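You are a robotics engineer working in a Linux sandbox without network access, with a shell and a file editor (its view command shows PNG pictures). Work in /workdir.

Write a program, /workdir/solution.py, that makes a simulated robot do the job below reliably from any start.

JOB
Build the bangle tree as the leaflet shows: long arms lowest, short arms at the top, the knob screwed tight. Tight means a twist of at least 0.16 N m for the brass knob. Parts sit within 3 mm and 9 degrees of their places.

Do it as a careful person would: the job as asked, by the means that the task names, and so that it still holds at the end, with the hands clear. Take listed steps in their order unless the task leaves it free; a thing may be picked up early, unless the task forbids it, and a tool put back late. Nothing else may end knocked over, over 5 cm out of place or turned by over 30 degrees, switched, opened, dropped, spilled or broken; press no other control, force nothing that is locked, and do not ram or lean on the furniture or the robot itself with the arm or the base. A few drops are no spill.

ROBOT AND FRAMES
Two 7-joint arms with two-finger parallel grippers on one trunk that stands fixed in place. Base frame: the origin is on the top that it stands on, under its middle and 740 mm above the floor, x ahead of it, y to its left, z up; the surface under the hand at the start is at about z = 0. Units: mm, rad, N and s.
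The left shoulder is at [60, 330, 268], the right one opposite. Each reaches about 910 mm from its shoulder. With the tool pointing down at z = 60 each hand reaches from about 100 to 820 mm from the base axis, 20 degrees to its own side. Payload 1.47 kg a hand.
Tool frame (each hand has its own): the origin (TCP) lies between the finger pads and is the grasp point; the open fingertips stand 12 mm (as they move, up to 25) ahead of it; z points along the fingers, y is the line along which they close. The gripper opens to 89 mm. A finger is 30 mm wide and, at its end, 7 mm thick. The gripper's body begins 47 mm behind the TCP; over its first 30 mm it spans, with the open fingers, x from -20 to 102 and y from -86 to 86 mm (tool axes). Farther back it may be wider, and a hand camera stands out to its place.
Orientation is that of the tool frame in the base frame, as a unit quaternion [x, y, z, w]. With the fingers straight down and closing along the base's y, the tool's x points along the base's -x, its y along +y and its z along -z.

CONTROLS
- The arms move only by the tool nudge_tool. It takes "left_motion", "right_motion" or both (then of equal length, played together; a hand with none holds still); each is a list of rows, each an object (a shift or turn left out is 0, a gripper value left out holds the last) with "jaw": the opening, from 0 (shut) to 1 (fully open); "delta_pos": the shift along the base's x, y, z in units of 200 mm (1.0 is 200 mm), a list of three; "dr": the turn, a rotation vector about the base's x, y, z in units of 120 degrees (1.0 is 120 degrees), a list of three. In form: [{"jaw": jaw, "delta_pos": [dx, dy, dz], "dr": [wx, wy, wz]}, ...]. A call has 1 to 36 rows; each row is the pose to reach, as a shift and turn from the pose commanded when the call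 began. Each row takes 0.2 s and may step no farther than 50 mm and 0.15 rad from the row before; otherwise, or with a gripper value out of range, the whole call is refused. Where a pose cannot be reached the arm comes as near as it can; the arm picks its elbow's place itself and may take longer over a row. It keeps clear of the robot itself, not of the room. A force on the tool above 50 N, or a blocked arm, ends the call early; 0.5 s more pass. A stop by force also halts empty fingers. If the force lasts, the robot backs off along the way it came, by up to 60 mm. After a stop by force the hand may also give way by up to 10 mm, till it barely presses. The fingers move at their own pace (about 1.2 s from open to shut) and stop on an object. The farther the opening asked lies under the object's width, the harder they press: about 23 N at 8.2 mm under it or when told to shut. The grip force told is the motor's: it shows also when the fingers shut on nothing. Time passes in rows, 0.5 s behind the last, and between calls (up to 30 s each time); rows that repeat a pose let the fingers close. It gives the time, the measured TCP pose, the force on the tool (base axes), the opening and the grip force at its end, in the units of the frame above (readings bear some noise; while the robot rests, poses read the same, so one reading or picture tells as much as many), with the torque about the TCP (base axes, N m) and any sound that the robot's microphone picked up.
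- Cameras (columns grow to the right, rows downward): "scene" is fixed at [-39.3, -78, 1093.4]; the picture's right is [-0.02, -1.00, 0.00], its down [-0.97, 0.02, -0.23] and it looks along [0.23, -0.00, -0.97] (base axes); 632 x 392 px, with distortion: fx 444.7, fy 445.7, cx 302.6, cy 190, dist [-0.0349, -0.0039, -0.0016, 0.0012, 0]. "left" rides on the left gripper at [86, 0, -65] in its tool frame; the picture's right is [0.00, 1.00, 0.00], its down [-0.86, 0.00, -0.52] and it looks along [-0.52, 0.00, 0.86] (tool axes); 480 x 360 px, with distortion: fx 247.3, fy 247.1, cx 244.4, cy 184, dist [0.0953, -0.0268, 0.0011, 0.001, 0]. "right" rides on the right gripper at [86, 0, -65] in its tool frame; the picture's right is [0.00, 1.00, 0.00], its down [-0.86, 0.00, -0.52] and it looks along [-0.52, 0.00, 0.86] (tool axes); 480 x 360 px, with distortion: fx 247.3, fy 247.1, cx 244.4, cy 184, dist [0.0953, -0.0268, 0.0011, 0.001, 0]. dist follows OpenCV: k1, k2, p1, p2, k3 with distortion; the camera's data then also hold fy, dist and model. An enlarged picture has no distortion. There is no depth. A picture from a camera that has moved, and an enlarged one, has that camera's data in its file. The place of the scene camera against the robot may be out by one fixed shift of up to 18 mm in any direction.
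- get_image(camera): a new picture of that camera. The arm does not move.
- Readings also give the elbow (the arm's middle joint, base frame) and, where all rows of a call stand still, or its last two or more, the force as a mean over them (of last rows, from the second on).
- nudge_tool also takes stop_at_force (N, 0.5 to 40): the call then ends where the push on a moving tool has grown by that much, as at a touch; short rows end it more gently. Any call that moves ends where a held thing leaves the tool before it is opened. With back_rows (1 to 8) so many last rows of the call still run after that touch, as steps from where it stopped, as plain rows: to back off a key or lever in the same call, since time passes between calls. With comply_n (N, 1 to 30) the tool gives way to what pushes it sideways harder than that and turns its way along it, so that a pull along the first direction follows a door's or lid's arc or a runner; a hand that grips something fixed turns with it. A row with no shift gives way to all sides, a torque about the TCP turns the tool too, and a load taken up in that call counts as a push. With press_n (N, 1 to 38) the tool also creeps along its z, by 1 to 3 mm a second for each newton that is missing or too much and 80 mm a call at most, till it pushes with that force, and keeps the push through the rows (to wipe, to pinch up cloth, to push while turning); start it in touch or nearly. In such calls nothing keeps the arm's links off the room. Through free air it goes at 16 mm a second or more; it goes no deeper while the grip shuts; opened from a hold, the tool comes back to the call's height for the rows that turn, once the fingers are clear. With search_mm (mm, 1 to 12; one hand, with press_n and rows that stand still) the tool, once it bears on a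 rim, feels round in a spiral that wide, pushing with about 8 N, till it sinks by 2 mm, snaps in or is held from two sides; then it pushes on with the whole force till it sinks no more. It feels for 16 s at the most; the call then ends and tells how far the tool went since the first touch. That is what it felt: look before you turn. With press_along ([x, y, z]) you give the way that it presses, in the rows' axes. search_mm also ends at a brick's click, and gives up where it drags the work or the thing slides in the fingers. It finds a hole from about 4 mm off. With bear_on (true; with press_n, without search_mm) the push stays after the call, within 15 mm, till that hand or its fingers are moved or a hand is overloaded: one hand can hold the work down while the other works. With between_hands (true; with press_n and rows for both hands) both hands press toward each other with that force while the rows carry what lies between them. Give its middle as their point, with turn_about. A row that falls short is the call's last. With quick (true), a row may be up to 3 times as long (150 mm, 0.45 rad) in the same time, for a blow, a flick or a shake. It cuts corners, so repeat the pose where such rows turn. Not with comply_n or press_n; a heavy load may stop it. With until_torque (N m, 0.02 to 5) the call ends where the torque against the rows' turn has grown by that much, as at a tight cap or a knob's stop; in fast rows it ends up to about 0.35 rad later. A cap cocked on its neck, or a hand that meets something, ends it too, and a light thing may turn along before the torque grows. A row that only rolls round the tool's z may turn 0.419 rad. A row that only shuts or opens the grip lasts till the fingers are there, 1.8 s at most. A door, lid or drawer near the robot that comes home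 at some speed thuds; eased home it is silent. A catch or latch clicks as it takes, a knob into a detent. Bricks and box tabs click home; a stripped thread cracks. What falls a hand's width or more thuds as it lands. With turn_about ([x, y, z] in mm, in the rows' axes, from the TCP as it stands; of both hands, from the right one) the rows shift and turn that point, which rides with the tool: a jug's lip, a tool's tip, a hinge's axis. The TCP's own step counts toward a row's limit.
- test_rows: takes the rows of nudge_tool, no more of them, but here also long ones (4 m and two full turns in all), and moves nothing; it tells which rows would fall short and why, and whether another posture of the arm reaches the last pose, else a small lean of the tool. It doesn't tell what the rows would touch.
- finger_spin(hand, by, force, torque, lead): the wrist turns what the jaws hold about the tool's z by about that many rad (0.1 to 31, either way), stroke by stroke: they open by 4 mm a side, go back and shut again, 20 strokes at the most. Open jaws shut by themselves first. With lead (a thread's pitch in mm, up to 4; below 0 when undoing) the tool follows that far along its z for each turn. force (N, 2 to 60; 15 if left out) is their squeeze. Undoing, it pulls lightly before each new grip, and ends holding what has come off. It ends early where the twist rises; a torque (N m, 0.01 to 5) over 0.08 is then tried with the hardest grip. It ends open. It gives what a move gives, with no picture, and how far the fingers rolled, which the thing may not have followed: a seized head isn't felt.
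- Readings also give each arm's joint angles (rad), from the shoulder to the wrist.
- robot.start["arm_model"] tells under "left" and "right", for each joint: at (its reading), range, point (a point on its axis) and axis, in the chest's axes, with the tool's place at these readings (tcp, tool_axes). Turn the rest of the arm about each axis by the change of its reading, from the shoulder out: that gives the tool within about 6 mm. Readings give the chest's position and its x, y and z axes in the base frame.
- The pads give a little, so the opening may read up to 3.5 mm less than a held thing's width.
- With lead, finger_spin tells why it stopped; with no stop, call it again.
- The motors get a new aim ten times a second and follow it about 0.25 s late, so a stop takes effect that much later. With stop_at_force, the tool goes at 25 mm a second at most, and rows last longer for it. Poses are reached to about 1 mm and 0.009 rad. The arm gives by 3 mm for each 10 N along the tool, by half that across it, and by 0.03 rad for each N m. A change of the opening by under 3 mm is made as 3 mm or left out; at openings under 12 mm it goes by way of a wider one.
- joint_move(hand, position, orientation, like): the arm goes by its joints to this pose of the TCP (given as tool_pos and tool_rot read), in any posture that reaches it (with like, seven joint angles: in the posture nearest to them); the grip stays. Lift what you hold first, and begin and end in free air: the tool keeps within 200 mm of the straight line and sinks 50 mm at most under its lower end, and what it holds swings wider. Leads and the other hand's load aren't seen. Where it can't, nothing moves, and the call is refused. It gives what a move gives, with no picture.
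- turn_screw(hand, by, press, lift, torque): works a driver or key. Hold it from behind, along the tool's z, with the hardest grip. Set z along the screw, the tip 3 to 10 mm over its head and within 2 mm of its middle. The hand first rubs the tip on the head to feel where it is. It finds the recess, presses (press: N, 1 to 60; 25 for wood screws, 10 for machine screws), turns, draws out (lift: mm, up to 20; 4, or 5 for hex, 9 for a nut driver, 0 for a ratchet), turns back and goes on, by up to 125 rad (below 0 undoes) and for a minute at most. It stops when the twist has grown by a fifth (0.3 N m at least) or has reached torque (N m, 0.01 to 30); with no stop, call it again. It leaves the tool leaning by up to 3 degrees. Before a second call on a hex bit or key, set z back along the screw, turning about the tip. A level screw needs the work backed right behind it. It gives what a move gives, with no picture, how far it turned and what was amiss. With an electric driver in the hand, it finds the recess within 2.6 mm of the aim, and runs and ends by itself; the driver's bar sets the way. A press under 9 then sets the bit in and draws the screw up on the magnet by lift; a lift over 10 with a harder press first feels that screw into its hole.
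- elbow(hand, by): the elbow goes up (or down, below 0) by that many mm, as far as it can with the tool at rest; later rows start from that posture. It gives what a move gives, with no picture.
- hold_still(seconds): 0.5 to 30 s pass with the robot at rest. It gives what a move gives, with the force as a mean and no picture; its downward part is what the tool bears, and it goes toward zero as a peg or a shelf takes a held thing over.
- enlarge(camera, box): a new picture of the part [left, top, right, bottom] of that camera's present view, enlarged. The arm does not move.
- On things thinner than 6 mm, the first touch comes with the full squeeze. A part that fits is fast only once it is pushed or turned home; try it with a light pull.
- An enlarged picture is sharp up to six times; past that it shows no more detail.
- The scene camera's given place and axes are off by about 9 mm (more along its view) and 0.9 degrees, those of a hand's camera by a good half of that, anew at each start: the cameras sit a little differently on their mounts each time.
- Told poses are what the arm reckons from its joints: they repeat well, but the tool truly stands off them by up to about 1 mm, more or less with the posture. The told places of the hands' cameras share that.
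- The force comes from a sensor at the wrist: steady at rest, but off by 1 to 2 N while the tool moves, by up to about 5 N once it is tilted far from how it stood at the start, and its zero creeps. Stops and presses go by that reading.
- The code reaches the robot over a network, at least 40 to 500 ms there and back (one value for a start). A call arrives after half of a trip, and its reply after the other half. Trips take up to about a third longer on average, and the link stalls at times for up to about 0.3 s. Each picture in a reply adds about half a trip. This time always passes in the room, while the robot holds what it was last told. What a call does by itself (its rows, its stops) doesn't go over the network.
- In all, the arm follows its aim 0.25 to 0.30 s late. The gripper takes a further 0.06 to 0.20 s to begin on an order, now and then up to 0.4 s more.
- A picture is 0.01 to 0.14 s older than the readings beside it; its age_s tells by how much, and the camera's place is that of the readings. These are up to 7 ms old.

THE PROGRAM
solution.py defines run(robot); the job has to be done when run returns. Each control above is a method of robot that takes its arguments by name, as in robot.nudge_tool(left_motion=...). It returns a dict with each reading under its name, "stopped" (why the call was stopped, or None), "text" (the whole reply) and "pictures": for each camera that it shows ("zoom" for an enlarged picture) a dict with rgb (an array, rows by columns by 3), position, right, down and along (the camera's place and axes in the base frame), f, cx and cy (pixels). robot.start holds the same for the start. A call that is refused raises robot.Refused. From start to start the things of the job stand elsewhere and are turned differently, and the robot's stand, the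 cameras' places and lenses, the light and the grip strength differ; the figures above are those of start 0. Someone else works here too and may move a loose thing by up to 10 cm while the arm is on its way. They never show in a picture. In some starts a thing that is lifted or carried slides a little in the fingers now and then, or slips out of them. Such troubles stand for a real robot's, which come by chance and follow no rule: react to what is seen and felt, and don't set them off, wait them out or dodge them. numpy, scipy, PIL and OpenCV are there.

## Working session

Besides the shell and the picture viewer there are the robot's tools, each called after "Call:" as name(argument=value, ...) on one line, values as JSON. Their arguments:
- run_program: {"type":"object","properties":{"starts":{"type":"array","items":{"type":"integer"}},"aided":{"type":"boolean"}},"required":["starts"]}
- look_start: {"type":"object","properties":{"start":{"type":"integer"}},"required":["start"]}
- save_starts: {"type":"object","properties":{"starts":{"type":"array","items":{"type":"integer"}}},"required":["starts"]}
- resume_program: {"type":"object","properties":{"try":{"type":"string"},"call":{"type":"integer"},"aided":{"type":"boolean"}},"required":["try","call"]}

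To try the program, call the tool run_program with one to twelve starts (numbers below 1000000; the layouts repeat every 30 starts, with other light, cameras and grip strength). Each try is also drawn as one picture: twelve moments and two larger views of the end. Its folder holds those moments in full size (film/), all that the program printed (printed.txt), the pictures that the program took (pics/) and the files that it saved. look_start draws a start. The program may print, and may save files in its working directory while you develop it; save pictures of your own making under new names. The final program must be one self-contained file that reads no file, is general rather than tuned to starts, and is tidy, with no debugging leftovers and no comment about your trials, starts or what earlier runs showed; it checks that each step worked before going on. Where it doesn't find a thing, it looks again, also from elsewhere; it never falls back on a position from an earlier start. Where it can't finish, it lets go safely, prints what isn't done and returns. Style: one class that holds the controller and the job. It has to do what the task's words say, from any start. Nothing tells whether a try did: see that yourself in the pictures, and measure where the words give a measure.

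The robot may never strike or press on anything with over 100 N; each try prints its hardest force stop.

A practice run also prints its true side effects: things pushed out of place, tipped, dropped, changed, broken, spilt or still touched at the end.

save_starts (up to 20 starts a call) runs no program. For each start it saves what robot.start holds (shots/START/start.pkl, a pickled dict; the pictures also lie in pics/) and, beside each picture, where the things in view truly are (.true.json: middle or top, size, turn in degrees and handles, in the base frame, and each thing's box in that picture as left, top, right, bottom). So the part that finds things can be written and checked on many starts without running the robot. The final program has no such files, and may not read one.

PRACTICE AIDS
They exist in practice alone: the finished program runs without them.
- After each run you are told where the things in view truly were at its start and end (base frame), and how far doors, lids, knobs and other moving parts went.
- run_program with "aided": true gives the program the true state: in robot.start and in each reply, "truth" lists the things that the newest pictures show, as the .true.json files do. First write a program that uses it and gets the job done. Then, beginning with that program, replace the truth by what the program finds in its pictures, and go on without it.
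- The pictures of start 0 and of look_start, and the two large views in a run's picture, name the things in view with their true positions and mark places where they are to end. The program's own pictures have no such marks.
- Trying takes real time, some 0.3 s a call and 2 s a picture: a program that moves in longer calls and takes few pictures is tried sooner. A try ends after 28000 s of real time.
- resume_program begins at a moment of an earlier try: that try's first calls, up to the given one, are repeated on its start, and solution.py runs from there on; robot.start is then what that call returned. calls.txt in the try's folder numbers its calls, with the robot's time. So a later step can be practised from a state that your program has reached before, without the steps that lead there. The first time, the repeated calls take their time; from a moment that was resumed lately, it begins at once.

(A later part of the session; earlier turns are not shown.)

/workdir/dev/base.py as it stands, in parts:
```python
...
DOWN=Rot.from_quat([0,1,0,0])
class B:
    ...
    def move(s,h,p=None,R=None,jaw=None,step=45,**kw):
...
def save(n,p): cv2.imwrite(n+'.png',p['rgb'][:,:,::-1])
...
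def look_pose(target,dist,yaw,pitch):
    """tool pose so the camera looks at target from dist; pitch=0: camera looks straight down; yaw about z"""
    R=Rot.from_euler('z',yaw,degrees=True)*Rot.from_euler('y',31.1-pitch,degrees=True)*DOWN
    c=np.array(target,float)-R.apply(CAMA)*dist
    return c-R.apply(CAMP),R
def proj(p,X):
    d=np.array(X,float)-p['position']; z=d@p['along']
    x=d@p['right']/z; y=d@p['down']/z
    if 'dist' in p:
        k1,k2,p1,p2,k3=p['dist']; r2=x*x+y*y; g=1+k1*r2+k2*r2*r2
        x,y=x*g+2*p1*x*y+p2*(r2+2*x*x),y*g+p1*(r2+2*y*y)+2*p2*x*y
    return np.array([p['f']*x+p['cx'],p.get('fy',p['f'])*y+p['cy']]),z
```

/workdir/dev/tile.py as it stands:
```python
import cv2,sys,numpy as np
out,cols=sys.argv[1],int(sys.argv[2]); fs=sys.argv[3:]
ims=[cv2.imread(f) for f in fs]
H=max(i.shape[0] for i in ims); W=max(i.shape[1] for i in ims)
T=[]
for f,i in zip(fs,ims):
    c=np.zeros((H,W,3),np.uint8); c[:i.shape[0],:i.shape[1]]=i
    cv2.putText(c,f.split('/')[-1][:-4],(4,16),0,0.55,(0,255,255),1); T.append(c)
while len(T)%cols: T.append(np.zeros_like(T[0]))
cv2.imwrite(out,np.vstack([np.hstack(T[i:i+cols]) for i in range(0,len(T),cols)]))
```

View /workdir/pics/a.png

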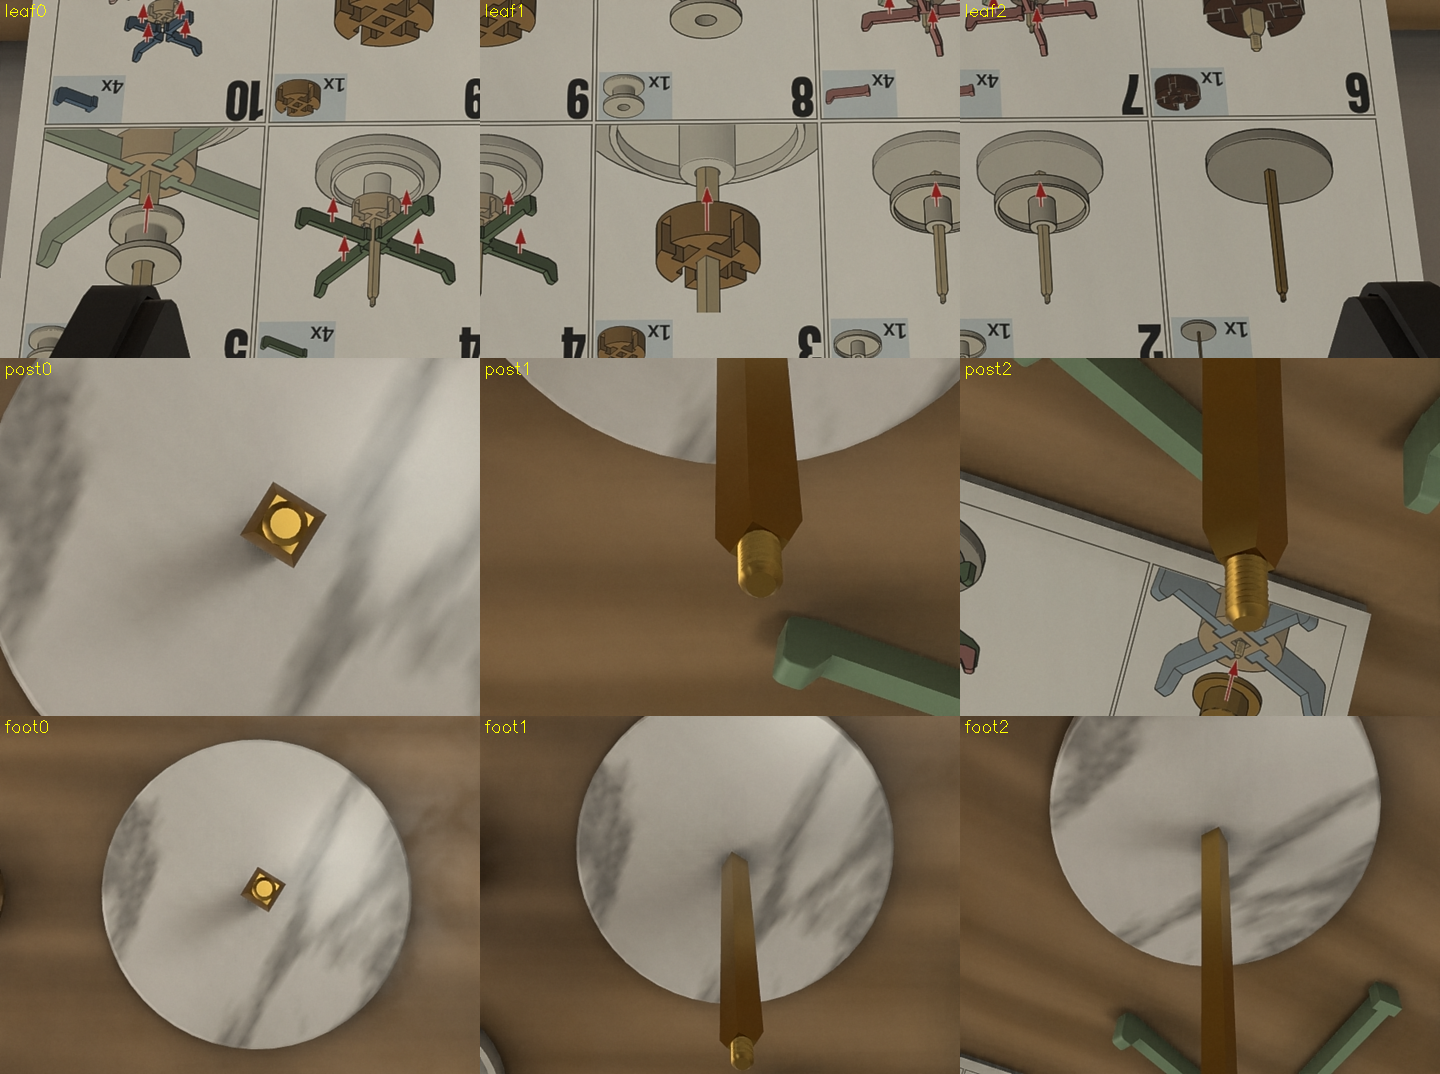

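View /workdir/pics/b.png

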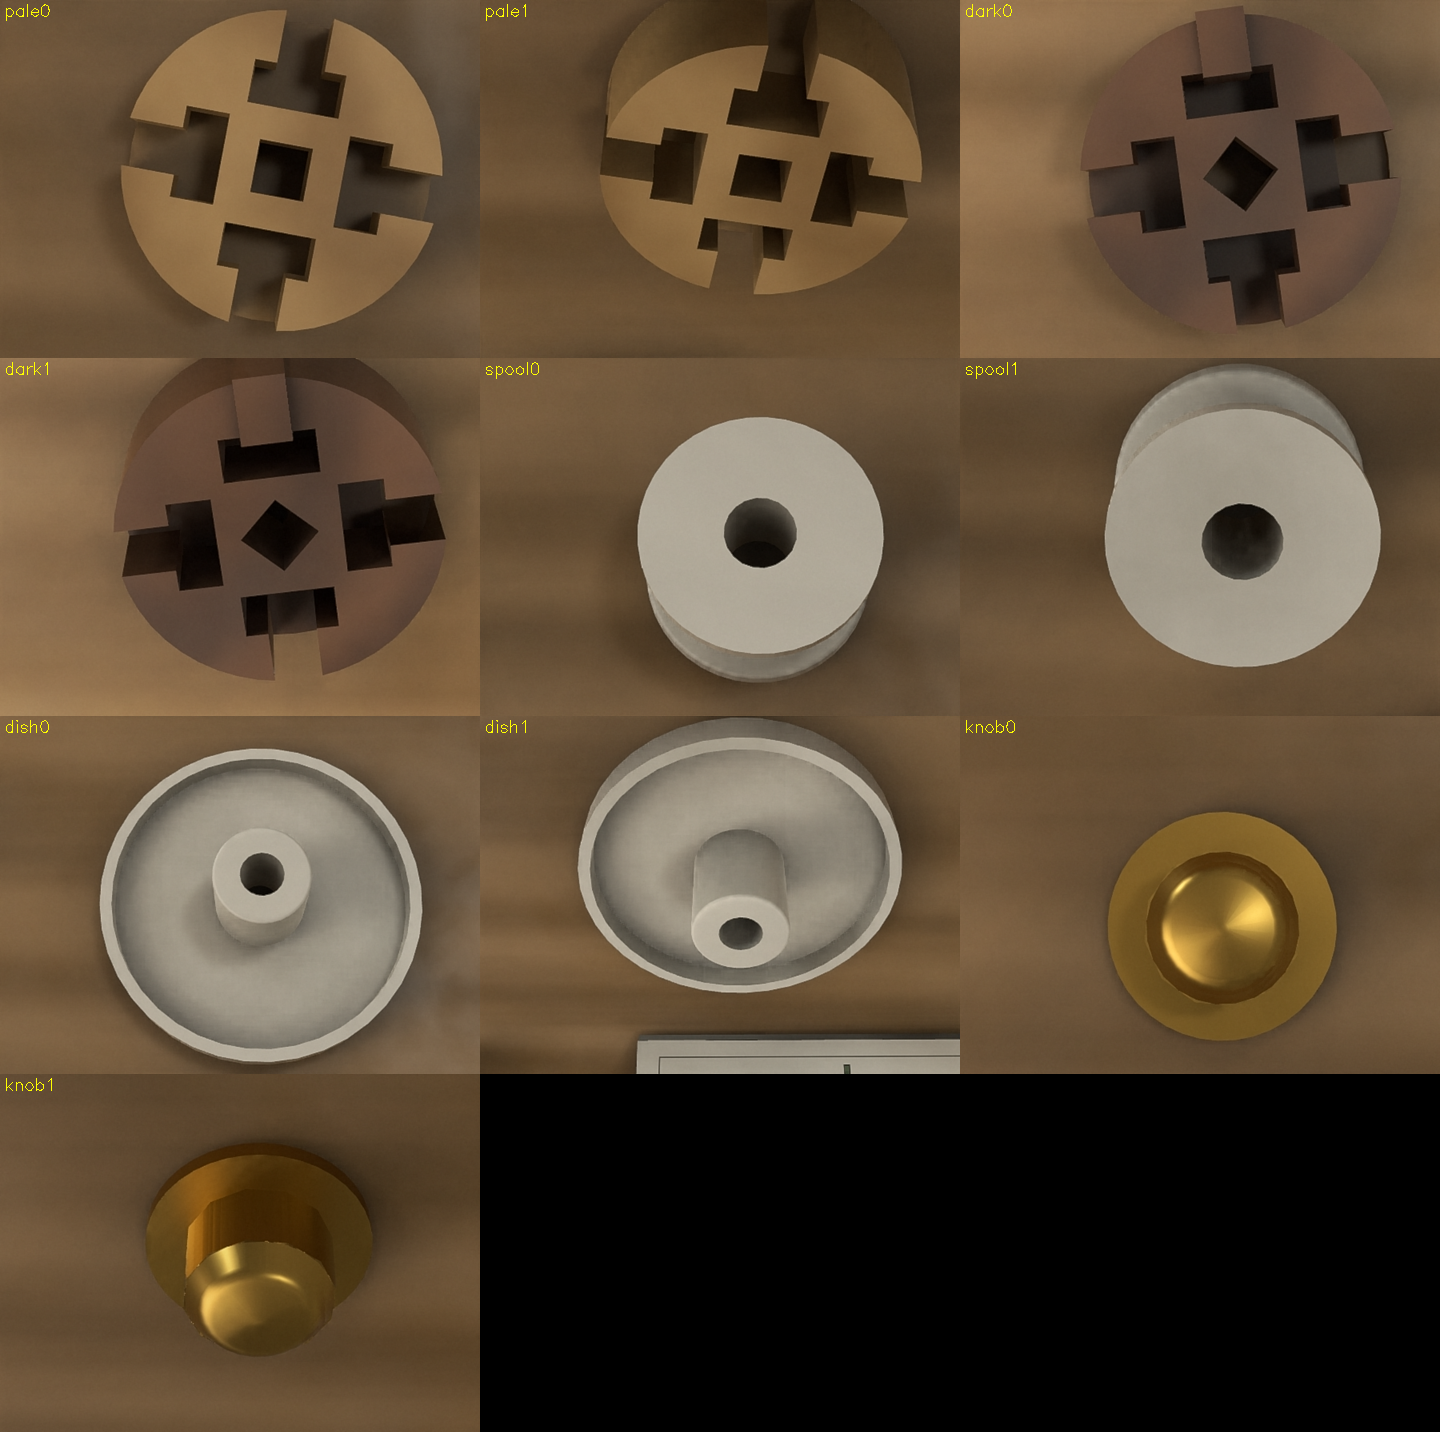

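View /workdir/pics/c.png

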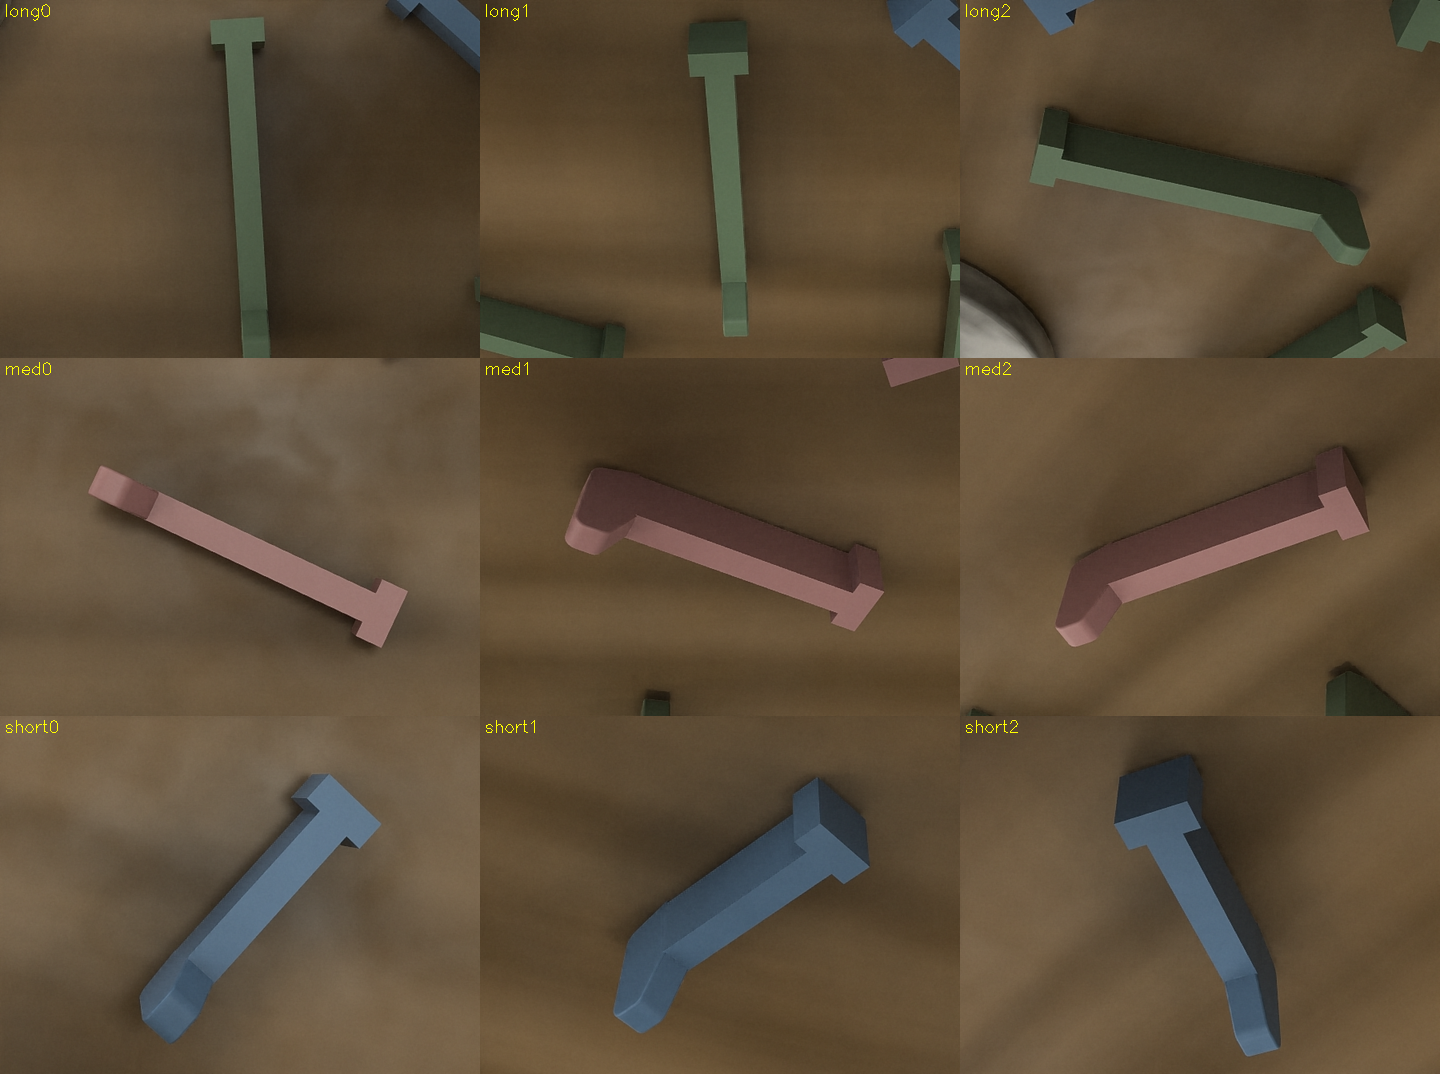

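```bash
cd /workdir; cat > dev/lay.py <<'E'
import json,numpy as np,cv2,pickle
ims=[]
for s in range(30):
    T={}
    for c in ('scene','left','right'):
        for t in json.load(open(f'shots/{s}/pics/000_{c}.true.json'))['things']:
            T[(t['name'],tuple(t['centre']))]=t
    d=pickle.load(open(f'shots/{s}/start.pkl','rb'))
    im=np.full((250,400,3),255,np.uint8); k=0.25
    P=lambda x,y:(int(200-y*k),int(215-x*k))
    for y in(330,-330): cv2.circle(im,P(60,y),int(63*k),(0,0,0),1)
    cv2.circle(im,P(0,0),int(50*k),(0,0,0),1)
    for h in('left','right'): cv2.drawMarker(im,P(*d[h+'_tool_pos'][:2]),(0,0,255),0,8)
    names=[]
    for (n,c),t in T.items():
        names.append(n)
        col={'long arm':(0,150,0),'medium arm':(150,100,255),'short arm':(255,100,0),'pale hub':(50,180,230),'dark hub':(0,0,90)}.get(n,(120,120,120))
        if 'arm' in n:
            a=np.radians(t['yaw']); L=t['size'][0]/2
            cv2.line(im,P(c[0]-L*np.cos(a),c[1]-L*np.sin(a)),P(c[0]+L*np.cos(a),c[1]+L*np.sin(a)),col,2)
            cv2.circle(im,P(c[0]-L*np.cos(a),c[1]-L*np.sin(a)),2,(0,0,0),-1)
        else: cv2.circle(im,P(*c[:2]),int(t['size'][0]/2*k),col,-1 if 'foot' not in n else 2)
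    cv2.putText(im,str(s),(3,15),0,0.5,(0,0,0)); cv2.rectangle(im,(0,0),(399,249),(0,0,0))
    ims.append(im)
    f=[t for t in T.values() if 'foot' in t['name']][0]
    print(s,len(T),f['centre'],f['yaw'],f['size'],{n:names.count(n) for n in set(names) if n not in('long arm','medium arm','pale hub','spool','marble foot','pin dish','dark hub')}, set(tuple(t['size']) for t in T.values()), set(t['tilt'] for t in T.values()),set(t['foot_top_z'][0] for t in T.values()))
cv2.imwrite('pics/lay0.png',np.vstack([np.hstack(ims[i:i+4]) for i in range(0,16,4)]))
ims+=[ims[0]*0]*2
cv2.imwrite('pics/lay1.png',np.vstack([np.hstack(ims[i:i+4]) for i in range(16,32,4)]))
E
python3 dev/lay.py | cut -c1-330
```

```text
0 16 [303.0, -72.0, 98.0] 58.0 [150.0, 150.0, 196.0] {'short arm': 1} {(84.0, 16.0, 28.0), (65.0, 16.0, 28.0), (150.0, 150.0, 196.0), (48.0, 48.0, 32.0), (58.0, 58.0, 22.0), (103.0, 16.0, 28.0), (112.0, 112.0, 40.0)} {0} {0.0}
1 16 [339.0, -46.0, 98.0] -92.0 [150.0, 150.0, 196.0] {'short arm': 1} {(84.0, 16.0, 28.0), (65.0, 16.0, 28.0), (150.0, 150.0, 196.0), (48.0, 48.0, 32.0), (58.0, 58.0, 22.0), (103.0, 16.0, 28.0), (112.0, 112.0, 40.0)} {0} {0.0}
2 16 [280.0, -95.0, 98.0] -90.0 [150.0, 150.0, 196.0] {'short arm': 1} {(84.0, 16.0, 28.0), (65.0, 16.0, 28.0), (150.0, 150.0, 196.0), (48.0, 48.0, 32.0), (58.0, 58.0, 22.0), (103.0, 16.0, 28.0), (112.0, 112.0, 40.0)} {0} {0.0}
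3 16 [230.0, -365.0, 98.0] -63.0 [150.0, 150.0, 196.0] {'short arm': 3} {(84.0, 16.0, 28.0), (65.0, 16.0, 28.0), (150.0, 150.0, 196.0), (48.0, 48.0, 32.0), (58.0, 58.0, 22.0), (103.0, 16.0, 28.0), (112.0, 112.0, 40.0)} {0} {0.0}
4 16 [277.0, 30.0, 98.0] -3.0 [150.0, 150.0, 196.0] {'short arm': 1} {(84.0, 16.0, 28.0), (65.0, 16.0, 28.0), (150.0, 150.0, 196.0), (48.0, 48.0, 32.0), (58.0, 58.0, 22.0), (103.0, 16.0, 28.0), (112.0, 112.0, 40.0)} {0} {0.0}
5 16 [275.0, -52.0, 98.0] 89.0 [150.0, 150.0, 196.0] {'short arm': 1} {(84.0, 16.0, 28.0), (65.0, 16.0, 28.0), (150.0, 150.0, 196.0), (48.0, 48.0, 32.0), (58.0, 58.0, 22.0), (103.0, 16.0, 28.0), (112.0, 112.0, 40.0)} {0} {0.0}
6 16 [331.0, -56.0, 98.0] -92.0 [150.0, 150.0, 196.0] {'short arm': 1} {(84.0, 16.0, 28.0), (65.0, 16.0, 28.0), (150.0, 150.0, 196.0), (48.0, 48.0, 32.0), (58.0, 58.0, 22.0), (103.0, 16.0, 28.0), (112.0, 112.0, 40.0)} {0} {0.0}
7 16 [261.0, -346.0, 98.0] -39.0 [150.0, 150.0, 196.0] {'short arm': 1} {(84.0, 16.0, 28.0), (65.0, 16.0, 28.0), (150.0, 150.0, 196.0), (48.0, 48.0, 32.0), (58.0, 58.0, 22.0), (103.0, 16.0, 28.0), (112.0, 112.0, 40.0)} {0} {0.0}
8 16 [231.0, -461.0, 98.0] 13.0 [150.0, 150.0, 196.0] {'short arm': 2} {(84.0, 16.0, 28.0), (65.0, 16.0, 28.0), (150.0, 150.0, 196.0), (48.0, 48.0, 32.0), (58.0, 58.0, 22.0), (103.0, 16.0, 28.0), (112.0, 112.0, 40.0)} {0} {0.0}
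9 16 [217.0, -345.0, 98.0] 15.0 [150.0, 150.0, 196.0] {'short arm': 3} {(84.0, 16.0, 28.0), (65.0, 16.0, 28.0), (150.0, 150.0, 196.0), (48.0, 48.0, 32.0), (58.0, 58.0, 22.0), (103.0, 16.0, 28.0), (112.0, 112.0, 40.0)} {0} {0.0}
10 16 [330.0, -45.0, 98.0] -90.0 [150.0, 150.0, 196.0] {'short arm': 1} {(84.0, 16.0, 28.0), (65.0, 16.0, 28.0), (150.0, 150.0, 196.0), (48.0, 48.0, 32.0), (58.0, 58.0, 22.0), (103.0, 16.0, 28.0), (112.0, 112.0, 40.0)} {0} {0.0}
11 16 [315.0, -56.0, 98.0] -89.0 [150.0, 150.0, 196.0] {'short arm': 1} {(84.0, 16.0, 28.0), (65.0, 16.0, 28.0), (150.0, 150.0, 196.0), (48.0, 48.0, 32.0), (58.0, 58.0, 22.0), (103.0, 16.0, 28.0), (112.0, 112.0, 40.0)} {0} {0.0}
12 16 [339.0, -360.0, 98.0] 54.0 [150.0, 150.0, 196.0] {'short arm': 1} {(84.0, 16.0, 28.0), (65.0, 16.0, 28.0), (150.0, 150.0, 196.0), (48.0, 48.0, 32.0), (58.0, 58.0, 22.0), (103.0, 16.0, 28.0), (112.0, 112.0, 40.0)} {0} {0.0}
13 16 [202.0, -490.0, 98.0] 86.0 [150.0, 150.0, 196.0] {'short arm': 1} {(84.0, 16.0, 28.0), (65.0, 16.0, 28.0), (150.0, 150.0, 196.0), (48.0, 48.0, 32.0), (58.0, 58.0, 22.0), (103.0, 16.0, 28.0), (112.0, 112.0, 40.0)} {0} {0.0}
14 16 [269.0, -385.0, 98.0] 113.0 [150.0, 150.0, 196.0] {'short arm': 1} {(84.0, 16.0, 28.0), (65.0, 16.0, 28.0), (150.0, 150.0, 196.0), (48.0, 48.0, 32.0), (58.0, 58.0, 22.0), (103.0, 16.0, 28.0), (112.0, 112.0, 40.0)} {0} {0.0}
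15 16 [275.0, -228.0, 98.0] -14.0 [150.0, 150.0, 196.0] {'short arm': 3} {(84.0, 16.0, 28.0), (65.0, 16.0, 28.0), (150.0, 150.0, 196.0), (48.0, 48.0, 32.0), (58.0, 58.0, 22.0), (103.0, 16.0, 28.0), (112.0, 112.0, 40.0)} {0} {0.0}
16 16 [361.0, -140.0, 98.0] 174.0 [150.0, 150.0, 196.0] {'short arm': 1} {(84.0, 16.0, 28.0), (65.0, 16.0, 28.0), (150.0, 150.0, 196.0), (48.0, 48.0, 32.0), (58.0, 58.0, 22.0), (103.0, 16.0, 28.0), (112.0, 112.0, 40.0)} {0} {0.0}
17 16 [308.0, -131.0, 98.0] 164.0 [150.0, 150.0, 196.0] {'short arm': 1} {(84.0, 16.0, 28.0), (65.0, 16.0, 28.0), (150.0, 150.0, 196.0), (48.0, 48.0, 32.0), (58.0, 58.0, 22.0), (103.0, 16.0, 28.0), (112.0, 112.0, 40.0)} {0} {0.0}
18 16 [365.0, -281.0, 98.0] 112.0 [150.0, 150.0, 196.0] {'short arm': 2} {(84.0, 16.0, 28.0), (65.0, 16.0, 28.0), (150.0, 150.0, 196.0), (48.0, 48.0, 32.0), (58.0, 58.0, 22.0), (103.0, 16.0, 28.0), (112.0, 112.0, 40.0)} {0} {0.0}
19 16 [355.0, -328.0, 98.0] -14.0 [150.0, 150.0, 196.0] {'short arm': 3} {(84.0, 16.0, 28.0), (65.0, 16.0, 28.0), (150.0, 150.0, 196.0), (48.0, 48.0, 32.0), (58.0, 58.0, 22.0), (103.0, 16.0, 28.0), (112.0, 112.0, 40.0)} {0} {0.0}
20 16 [278.0, -358.0, 98.0] -109.0 [150.0, 150.0, 196.0] {'short arm': 1} {(84.0, 16.0, 28.0), (65.0, 16.0, 28.0), (150.0, 150.0, 196.0), (48.0, 48.0, 32.0), (58.0, 58.0, 22.0), (103.0, 16.0, 28.0), (112.0, 112.0, 40.0)} {0} {0.0}
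21 16 [401.0, -71.0, 98.0] 92.0 [150.0, 150.0, 196.0] {'short arm': 3} {(84.0, 16.0, 28.0), (65.0, 16.0, 28.0), (150.0, 150.0, 196.0), (48.0, 48.0, 32.0), (58.0, 58.0, 22.0), (103.0, 16.0, 28.0), (112.0, 112.0, 40.0)} {0} {0.0}
22 16 [404.0, -429.0, 98.0] -71.0 [150.0, 150.0, 196.0] {'short arm': 1} {(84.0, 16.0, 28.0), (65.0, 16.0, 28.0), (150.0, 150.0, 196.0), (48.0, 48.0, 32.0), (58.0, 58.0, 22.0), (103.0, 16.0, 28.0), (112.0, 112.0, 40.0)} {0} {0.0}
23 16 [297.0, -131.0, 98.0] 48.0 [150.0, 150.0, 196.0] {'short arm': 1} {(84.0, 16.0, 28.0), (65.0, 16.0, 28.0), (150.0, 150.0, 196.0), (48.0, 48.0, 32.0), (58.0, 58.0, 22.0), (103.0, 16.0, 28.0), (112.0, 112.0, 40.0)} {0} {0.0}
24 16 [291.0, -510.0, 98.0] -178.0 [150.0, 150.0, 196.0] {'short arm': 1} {(84.0, 16.0, 28.0), (65.0, 16.0, 28.0), (150.0, 150.0, 196.0), (48.0, 48.0, 32.0), (58.0, 58.0, 22.0), (103.0, 16.0, 28.0), (112.0, 112.0, 40.0)} {0} {0.0}
25 16 [346.0, -111.0, 98.0] -95.0 [150.0, 150.0, 196.0] {'short arm': 1} {(84.0, 16.0, 28.0), (65.0, 16.0, 28.0), (150.0, 150.0, 196.0), (48.0, 48.0, 32.0), (58.0, 58.0, 22.0), (103.0, 16.0, 28.0), (112.0, 112.0, 40.0)} {0} {0.0}
26 16 [363.0, -195.0, 98.0] -170.0 [150.0, 150.0, 196.0] {'short arm': 3} {(84.0, 16.0, 28.0), (65.0, 16.0, 28.0), (150.0, 150.0, 196.0), (48.0, 48.0, 32.0), (58.0, 58.0, 22.0), (103.0, 16.0, 28.0), (112.0, 112.0, 40.0)} {0} {0.0}
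27 16 [361.0, -469.0, 98.0] -55.0 [150.0, 150.0, 196.0] {'short arm': 1} {(84.0, 16.0, 28.0), (65.0, 16.0, 28.0), (150.0, 150.0, 196.0), (48.0, 48.0, 32.0), (58.0, 58.0, 22.0), (103.0, 16.0, 28.0), (112.0, 112.0, 40.0)} {0} {0.0}
28 16 [276.0, -40.0, 98.0] -26.0 [150.0, 150.0, 196.0] {'short arm': 1} {(84.0, 16.0, 28.0), (65.0, 16.0, 28.0), (150.0, 150.0, 196.0), (48.0, 48.0, 32.0), (58.0, 58.0, 22.0), (103.0, 16.0, 28.0), (112.0, 112.0, 40.0)} {0} {0.0}
29 16 [427.0, 92.0, 98.0] 1.0 [150.0, 150.0, 196.0] {'short arm': 1} {(84.0, 16.0, 28.0), (65.0, 16.0, 28.0), (150.0, 150.0, 196.0), (48.0, 48.0, 32.0), (58.0, 58.0, 22.0), (103.0, 16.0, 28.0), (112.0, 112.0, 40.0)} {0} {0.0}
```

View /workdir/pics/lay0.png

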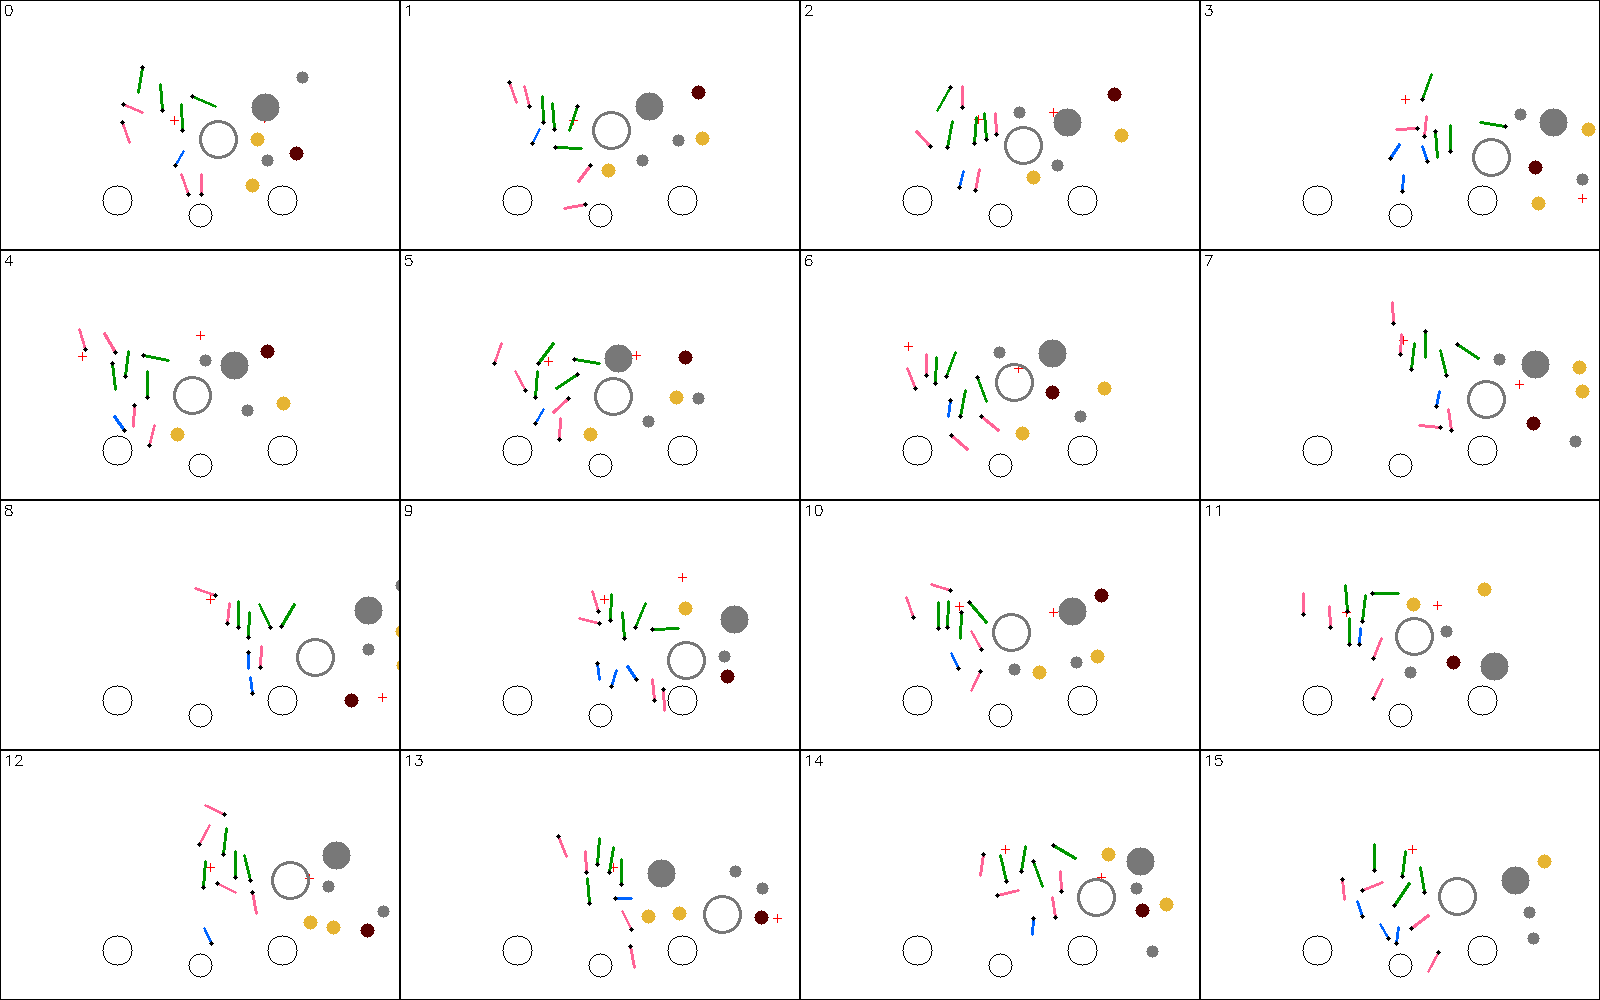

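View /workdir/pics/lay1.png

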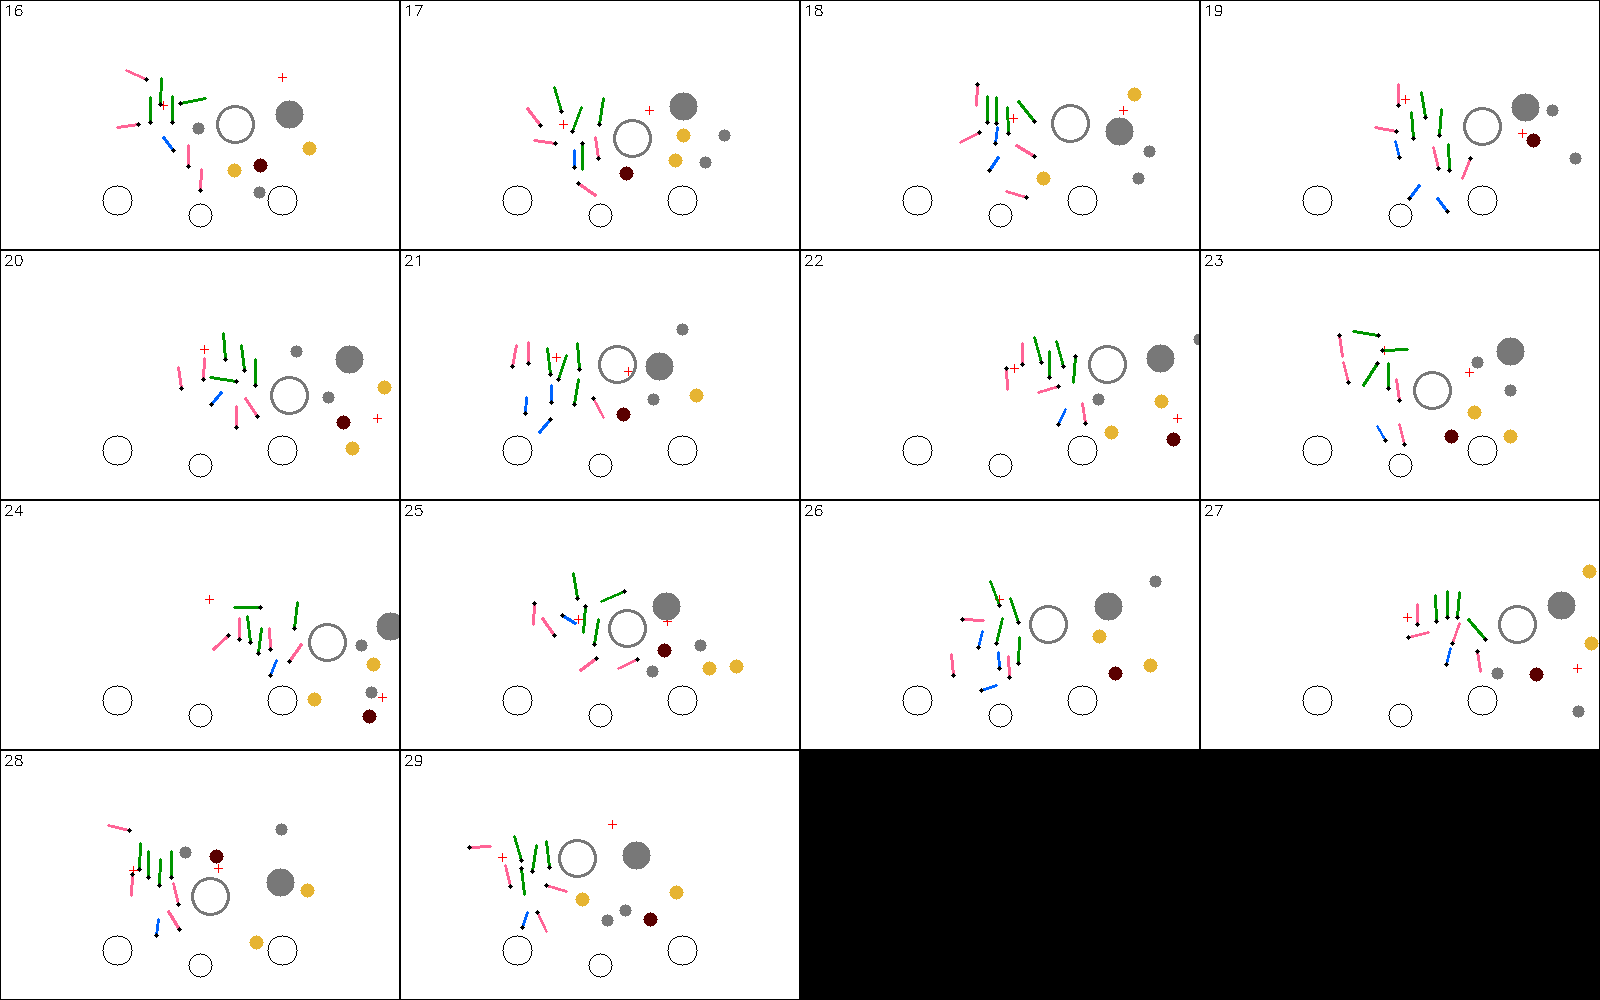

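```bash
cd /workdir; cat >> dev/base.py <<'E'
def yawR(yaw,tilt=0):
    return Rot.from_euler('z',yaw,degrees=True)*Rot.from_euler('y',tilt,degrees=True)*DOWN
class S(B):
    def __init__(s,robot):
        B.__init__(s,robot); s.store={}
    def shot(s,h,name,X,size,p=None):
        if p is None: p=s.r.get_image(camera=h)['pictures'][h]
        uv,z=proj(p,X); w=max(40,size/z*p['f']/2); hh=w*0.75
        uv=np.clip(uv,[w,hh],[480-w,360-hh]) if w<240 else uv
        box=[uv[0]-w,uv[1]-hh,uv[0]+w,uv[1]+hh]
        q=s.r.enlarge(camera=h,box=[float(x) for x in box])['pictures']['zoom']
        o={k:v for k,v in s.last.items() if k not in('pictures',)}
        s.store[name]=(p,q,o); save(name,q); pickle.dump(s.store,open('store.pkl','wb'))
        return p
    def grip(s,h,jaw):
        o=s.r.nudge_tool(**{h+'_motion':[{'jaw':jaw}]}); s.last=o
        print('grip',h,jaw,o[h+'_opening'],o[h+'_finger_force'],o[h+'_contact_force'],o['stopped']); return o
E
cat dev/base.py > solution.py; cat >> solution.py <<'E'
def run(robot):
    b=S(robot)
    b.move('left',[330,300,338])
    T=np.array([330,-100,300.])
    b.move('right',T)
    p,R=look_pose(T+[0,0,60],330,-90,90); print(p); o=b.move('left',p,R); print(o['left_tool_pos'])
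    for yaw in (0,-90):
        b.move('right',T,yawR(yaw))
        for jaw in (1,0.65,0.3,0.09):
            b.grip('right',jaw)
            p=b.shot('left',f'g{yaw}_{jaw}',T+[0,0,60],330)
            if jaw in(1,0.09): b.shot('left',f'gz{yaw}_{jaw}',T+[0,0,15],140,p)
            if yaw==0: save(f'own{jaw}',robot.get_image(camera='right')['pictures']['right'])
    b.move('right',T,yawR(0))
    b.grip('right',0.0)
    b.shot('left','gz0_0',T+[0,0,15],140)
E
```

```text
(no output)
```

Call:
run_program(starts=[0])

```text
start 0: the program ran to its end; ended at 39 s after 41 calls; force stops 0; side effects: none; picture: runs/007_start0/film.png
truly, at the start (base frame, mm): marble foot middle [303.0, -72.0, 98.0], turned 58.0 degrees; pin dish middle [429.0, -261.0, 20.0], turned 165.0 degrees; pale hub middle [118.0, -210.0, 11.0], turned 179.0 degrees; long arm middle [454.0, -16.0, 14.0], turned -113.0 degrees; long arm middle [391.0, 71.0, 14.0], turned 3.0 degrees; long arm middle [469.0, 154.0, 14.0], turned 4.0 degrees; long arm middle [541.0, 238.0, 14.0], turned 171.0 degrees; spool middle [551.0, -411.0, 16.0], turned -8.0 degrees; dark hub middle [248.0, -384.0, 11.0], turned 7.0 degrees; medium arm middle [426.0, 267.0, 14.0], turned -115.0 degrees; medium arm middle [331.0, 296.0, 14.0], turned -159.0 degrees; medium arm middle [122.0, -5.0, 14.0], turned -1.0 degrees; medium arm middle [121.0, 60.0, 14.0], turned 18.0 degrees; spool middle [219.0, -268.0, 16.0], turned -12.0 degrees; pale hub middle [301.0, -228.0, 11.0], turned 79.0 degrees; short arm middle [226.0, 81.0, 14.0], turned -29.0 degrees
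truly, at the end (base frame, mm): marble foot middle [303.0, -72.0, 98.0], turned 58.0 degrees; pin dish middle [429.0, -261.0, 20.0], turned 165.0 degrees; pale hub middle [118.0, -210.0, 11.0], turned 179.0 degrees; long arm middle [454.0, -16.0, 14.0], turned -113.0 degrees; long arm middle [391.0, 71.0, 14.0], turned 3.0 degrees; long arm middle [469.0, 154.0, 14.0], turned 4.0 degrees; long arm middle [541.0, 238.0, 14.0], turned 171.0 degrees; spool middle [551.0, -411.0, 16.0], turned -8.0 degrees; dark hub middle [248.0, -384.0, 11.0], turned 7.0 degrees; medium arm middle [426.0, 267.0, 14.0], turned -115.0 degrees; medium arm middle [331.0, 296.0, 14.0], turned -159.0 degrees; medium arm middle [122.0, -5.0, 14.0], turned -1.0 degrees; medium arm middle [121.0, 60.0, 14.0], turned 18.0 degrees; spool middle [219.0, -268.0, 16.0], turned -12.0 degrees; pale hub middle [301.0, -228.0, 11.0], turned 79.0 degrees; short arm middle [226.0, 81.0, 14.0], turned -29.0 degrees
[330.         129.91318174 400.03402879]
[329.5, 142.2, 396.7]
grip right 1 88.8 0.0 [0.1, -0.2, -0.3] None
grip right 0.65 58.0 0.1 [0.2, 0.3, -0.1] None
grip right 0.3 26.8 0.1 [-0.1, -0.1, -0.3] None
grip right 0.09 8.0 0.0 [-0.1, -0.1, -0.4] None
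grip right 1 88.8 0.1 [0.0, 0.0, -0.5] None
grip right 0.65 58.0 0.0 [0.0, 0.0, -0.5] None
grip right 0.3 26.8 0.0 [0.0, 0.0, -0.6] None
grip right 0.09 8.0 0.1 [0.1, 0.0, -0.5] None
grip right 0.0 0.0 19.0 [0.2, -0.1, -0.2] None
```

```bash
cd /workdir; R=runs/007_start0; python3 dev/tile.py pics/a.png 4 $R/g0_{1,0.65,0.3,0.09}.png $R/g-90_{1,0.65,0.3,0.09}.png $R/gz0_{1,0.09}.png $R/gz-90_{1,0.09}.png $R/own{1,0.65,0.3,0.09}.png
```

```text
(no output)
```

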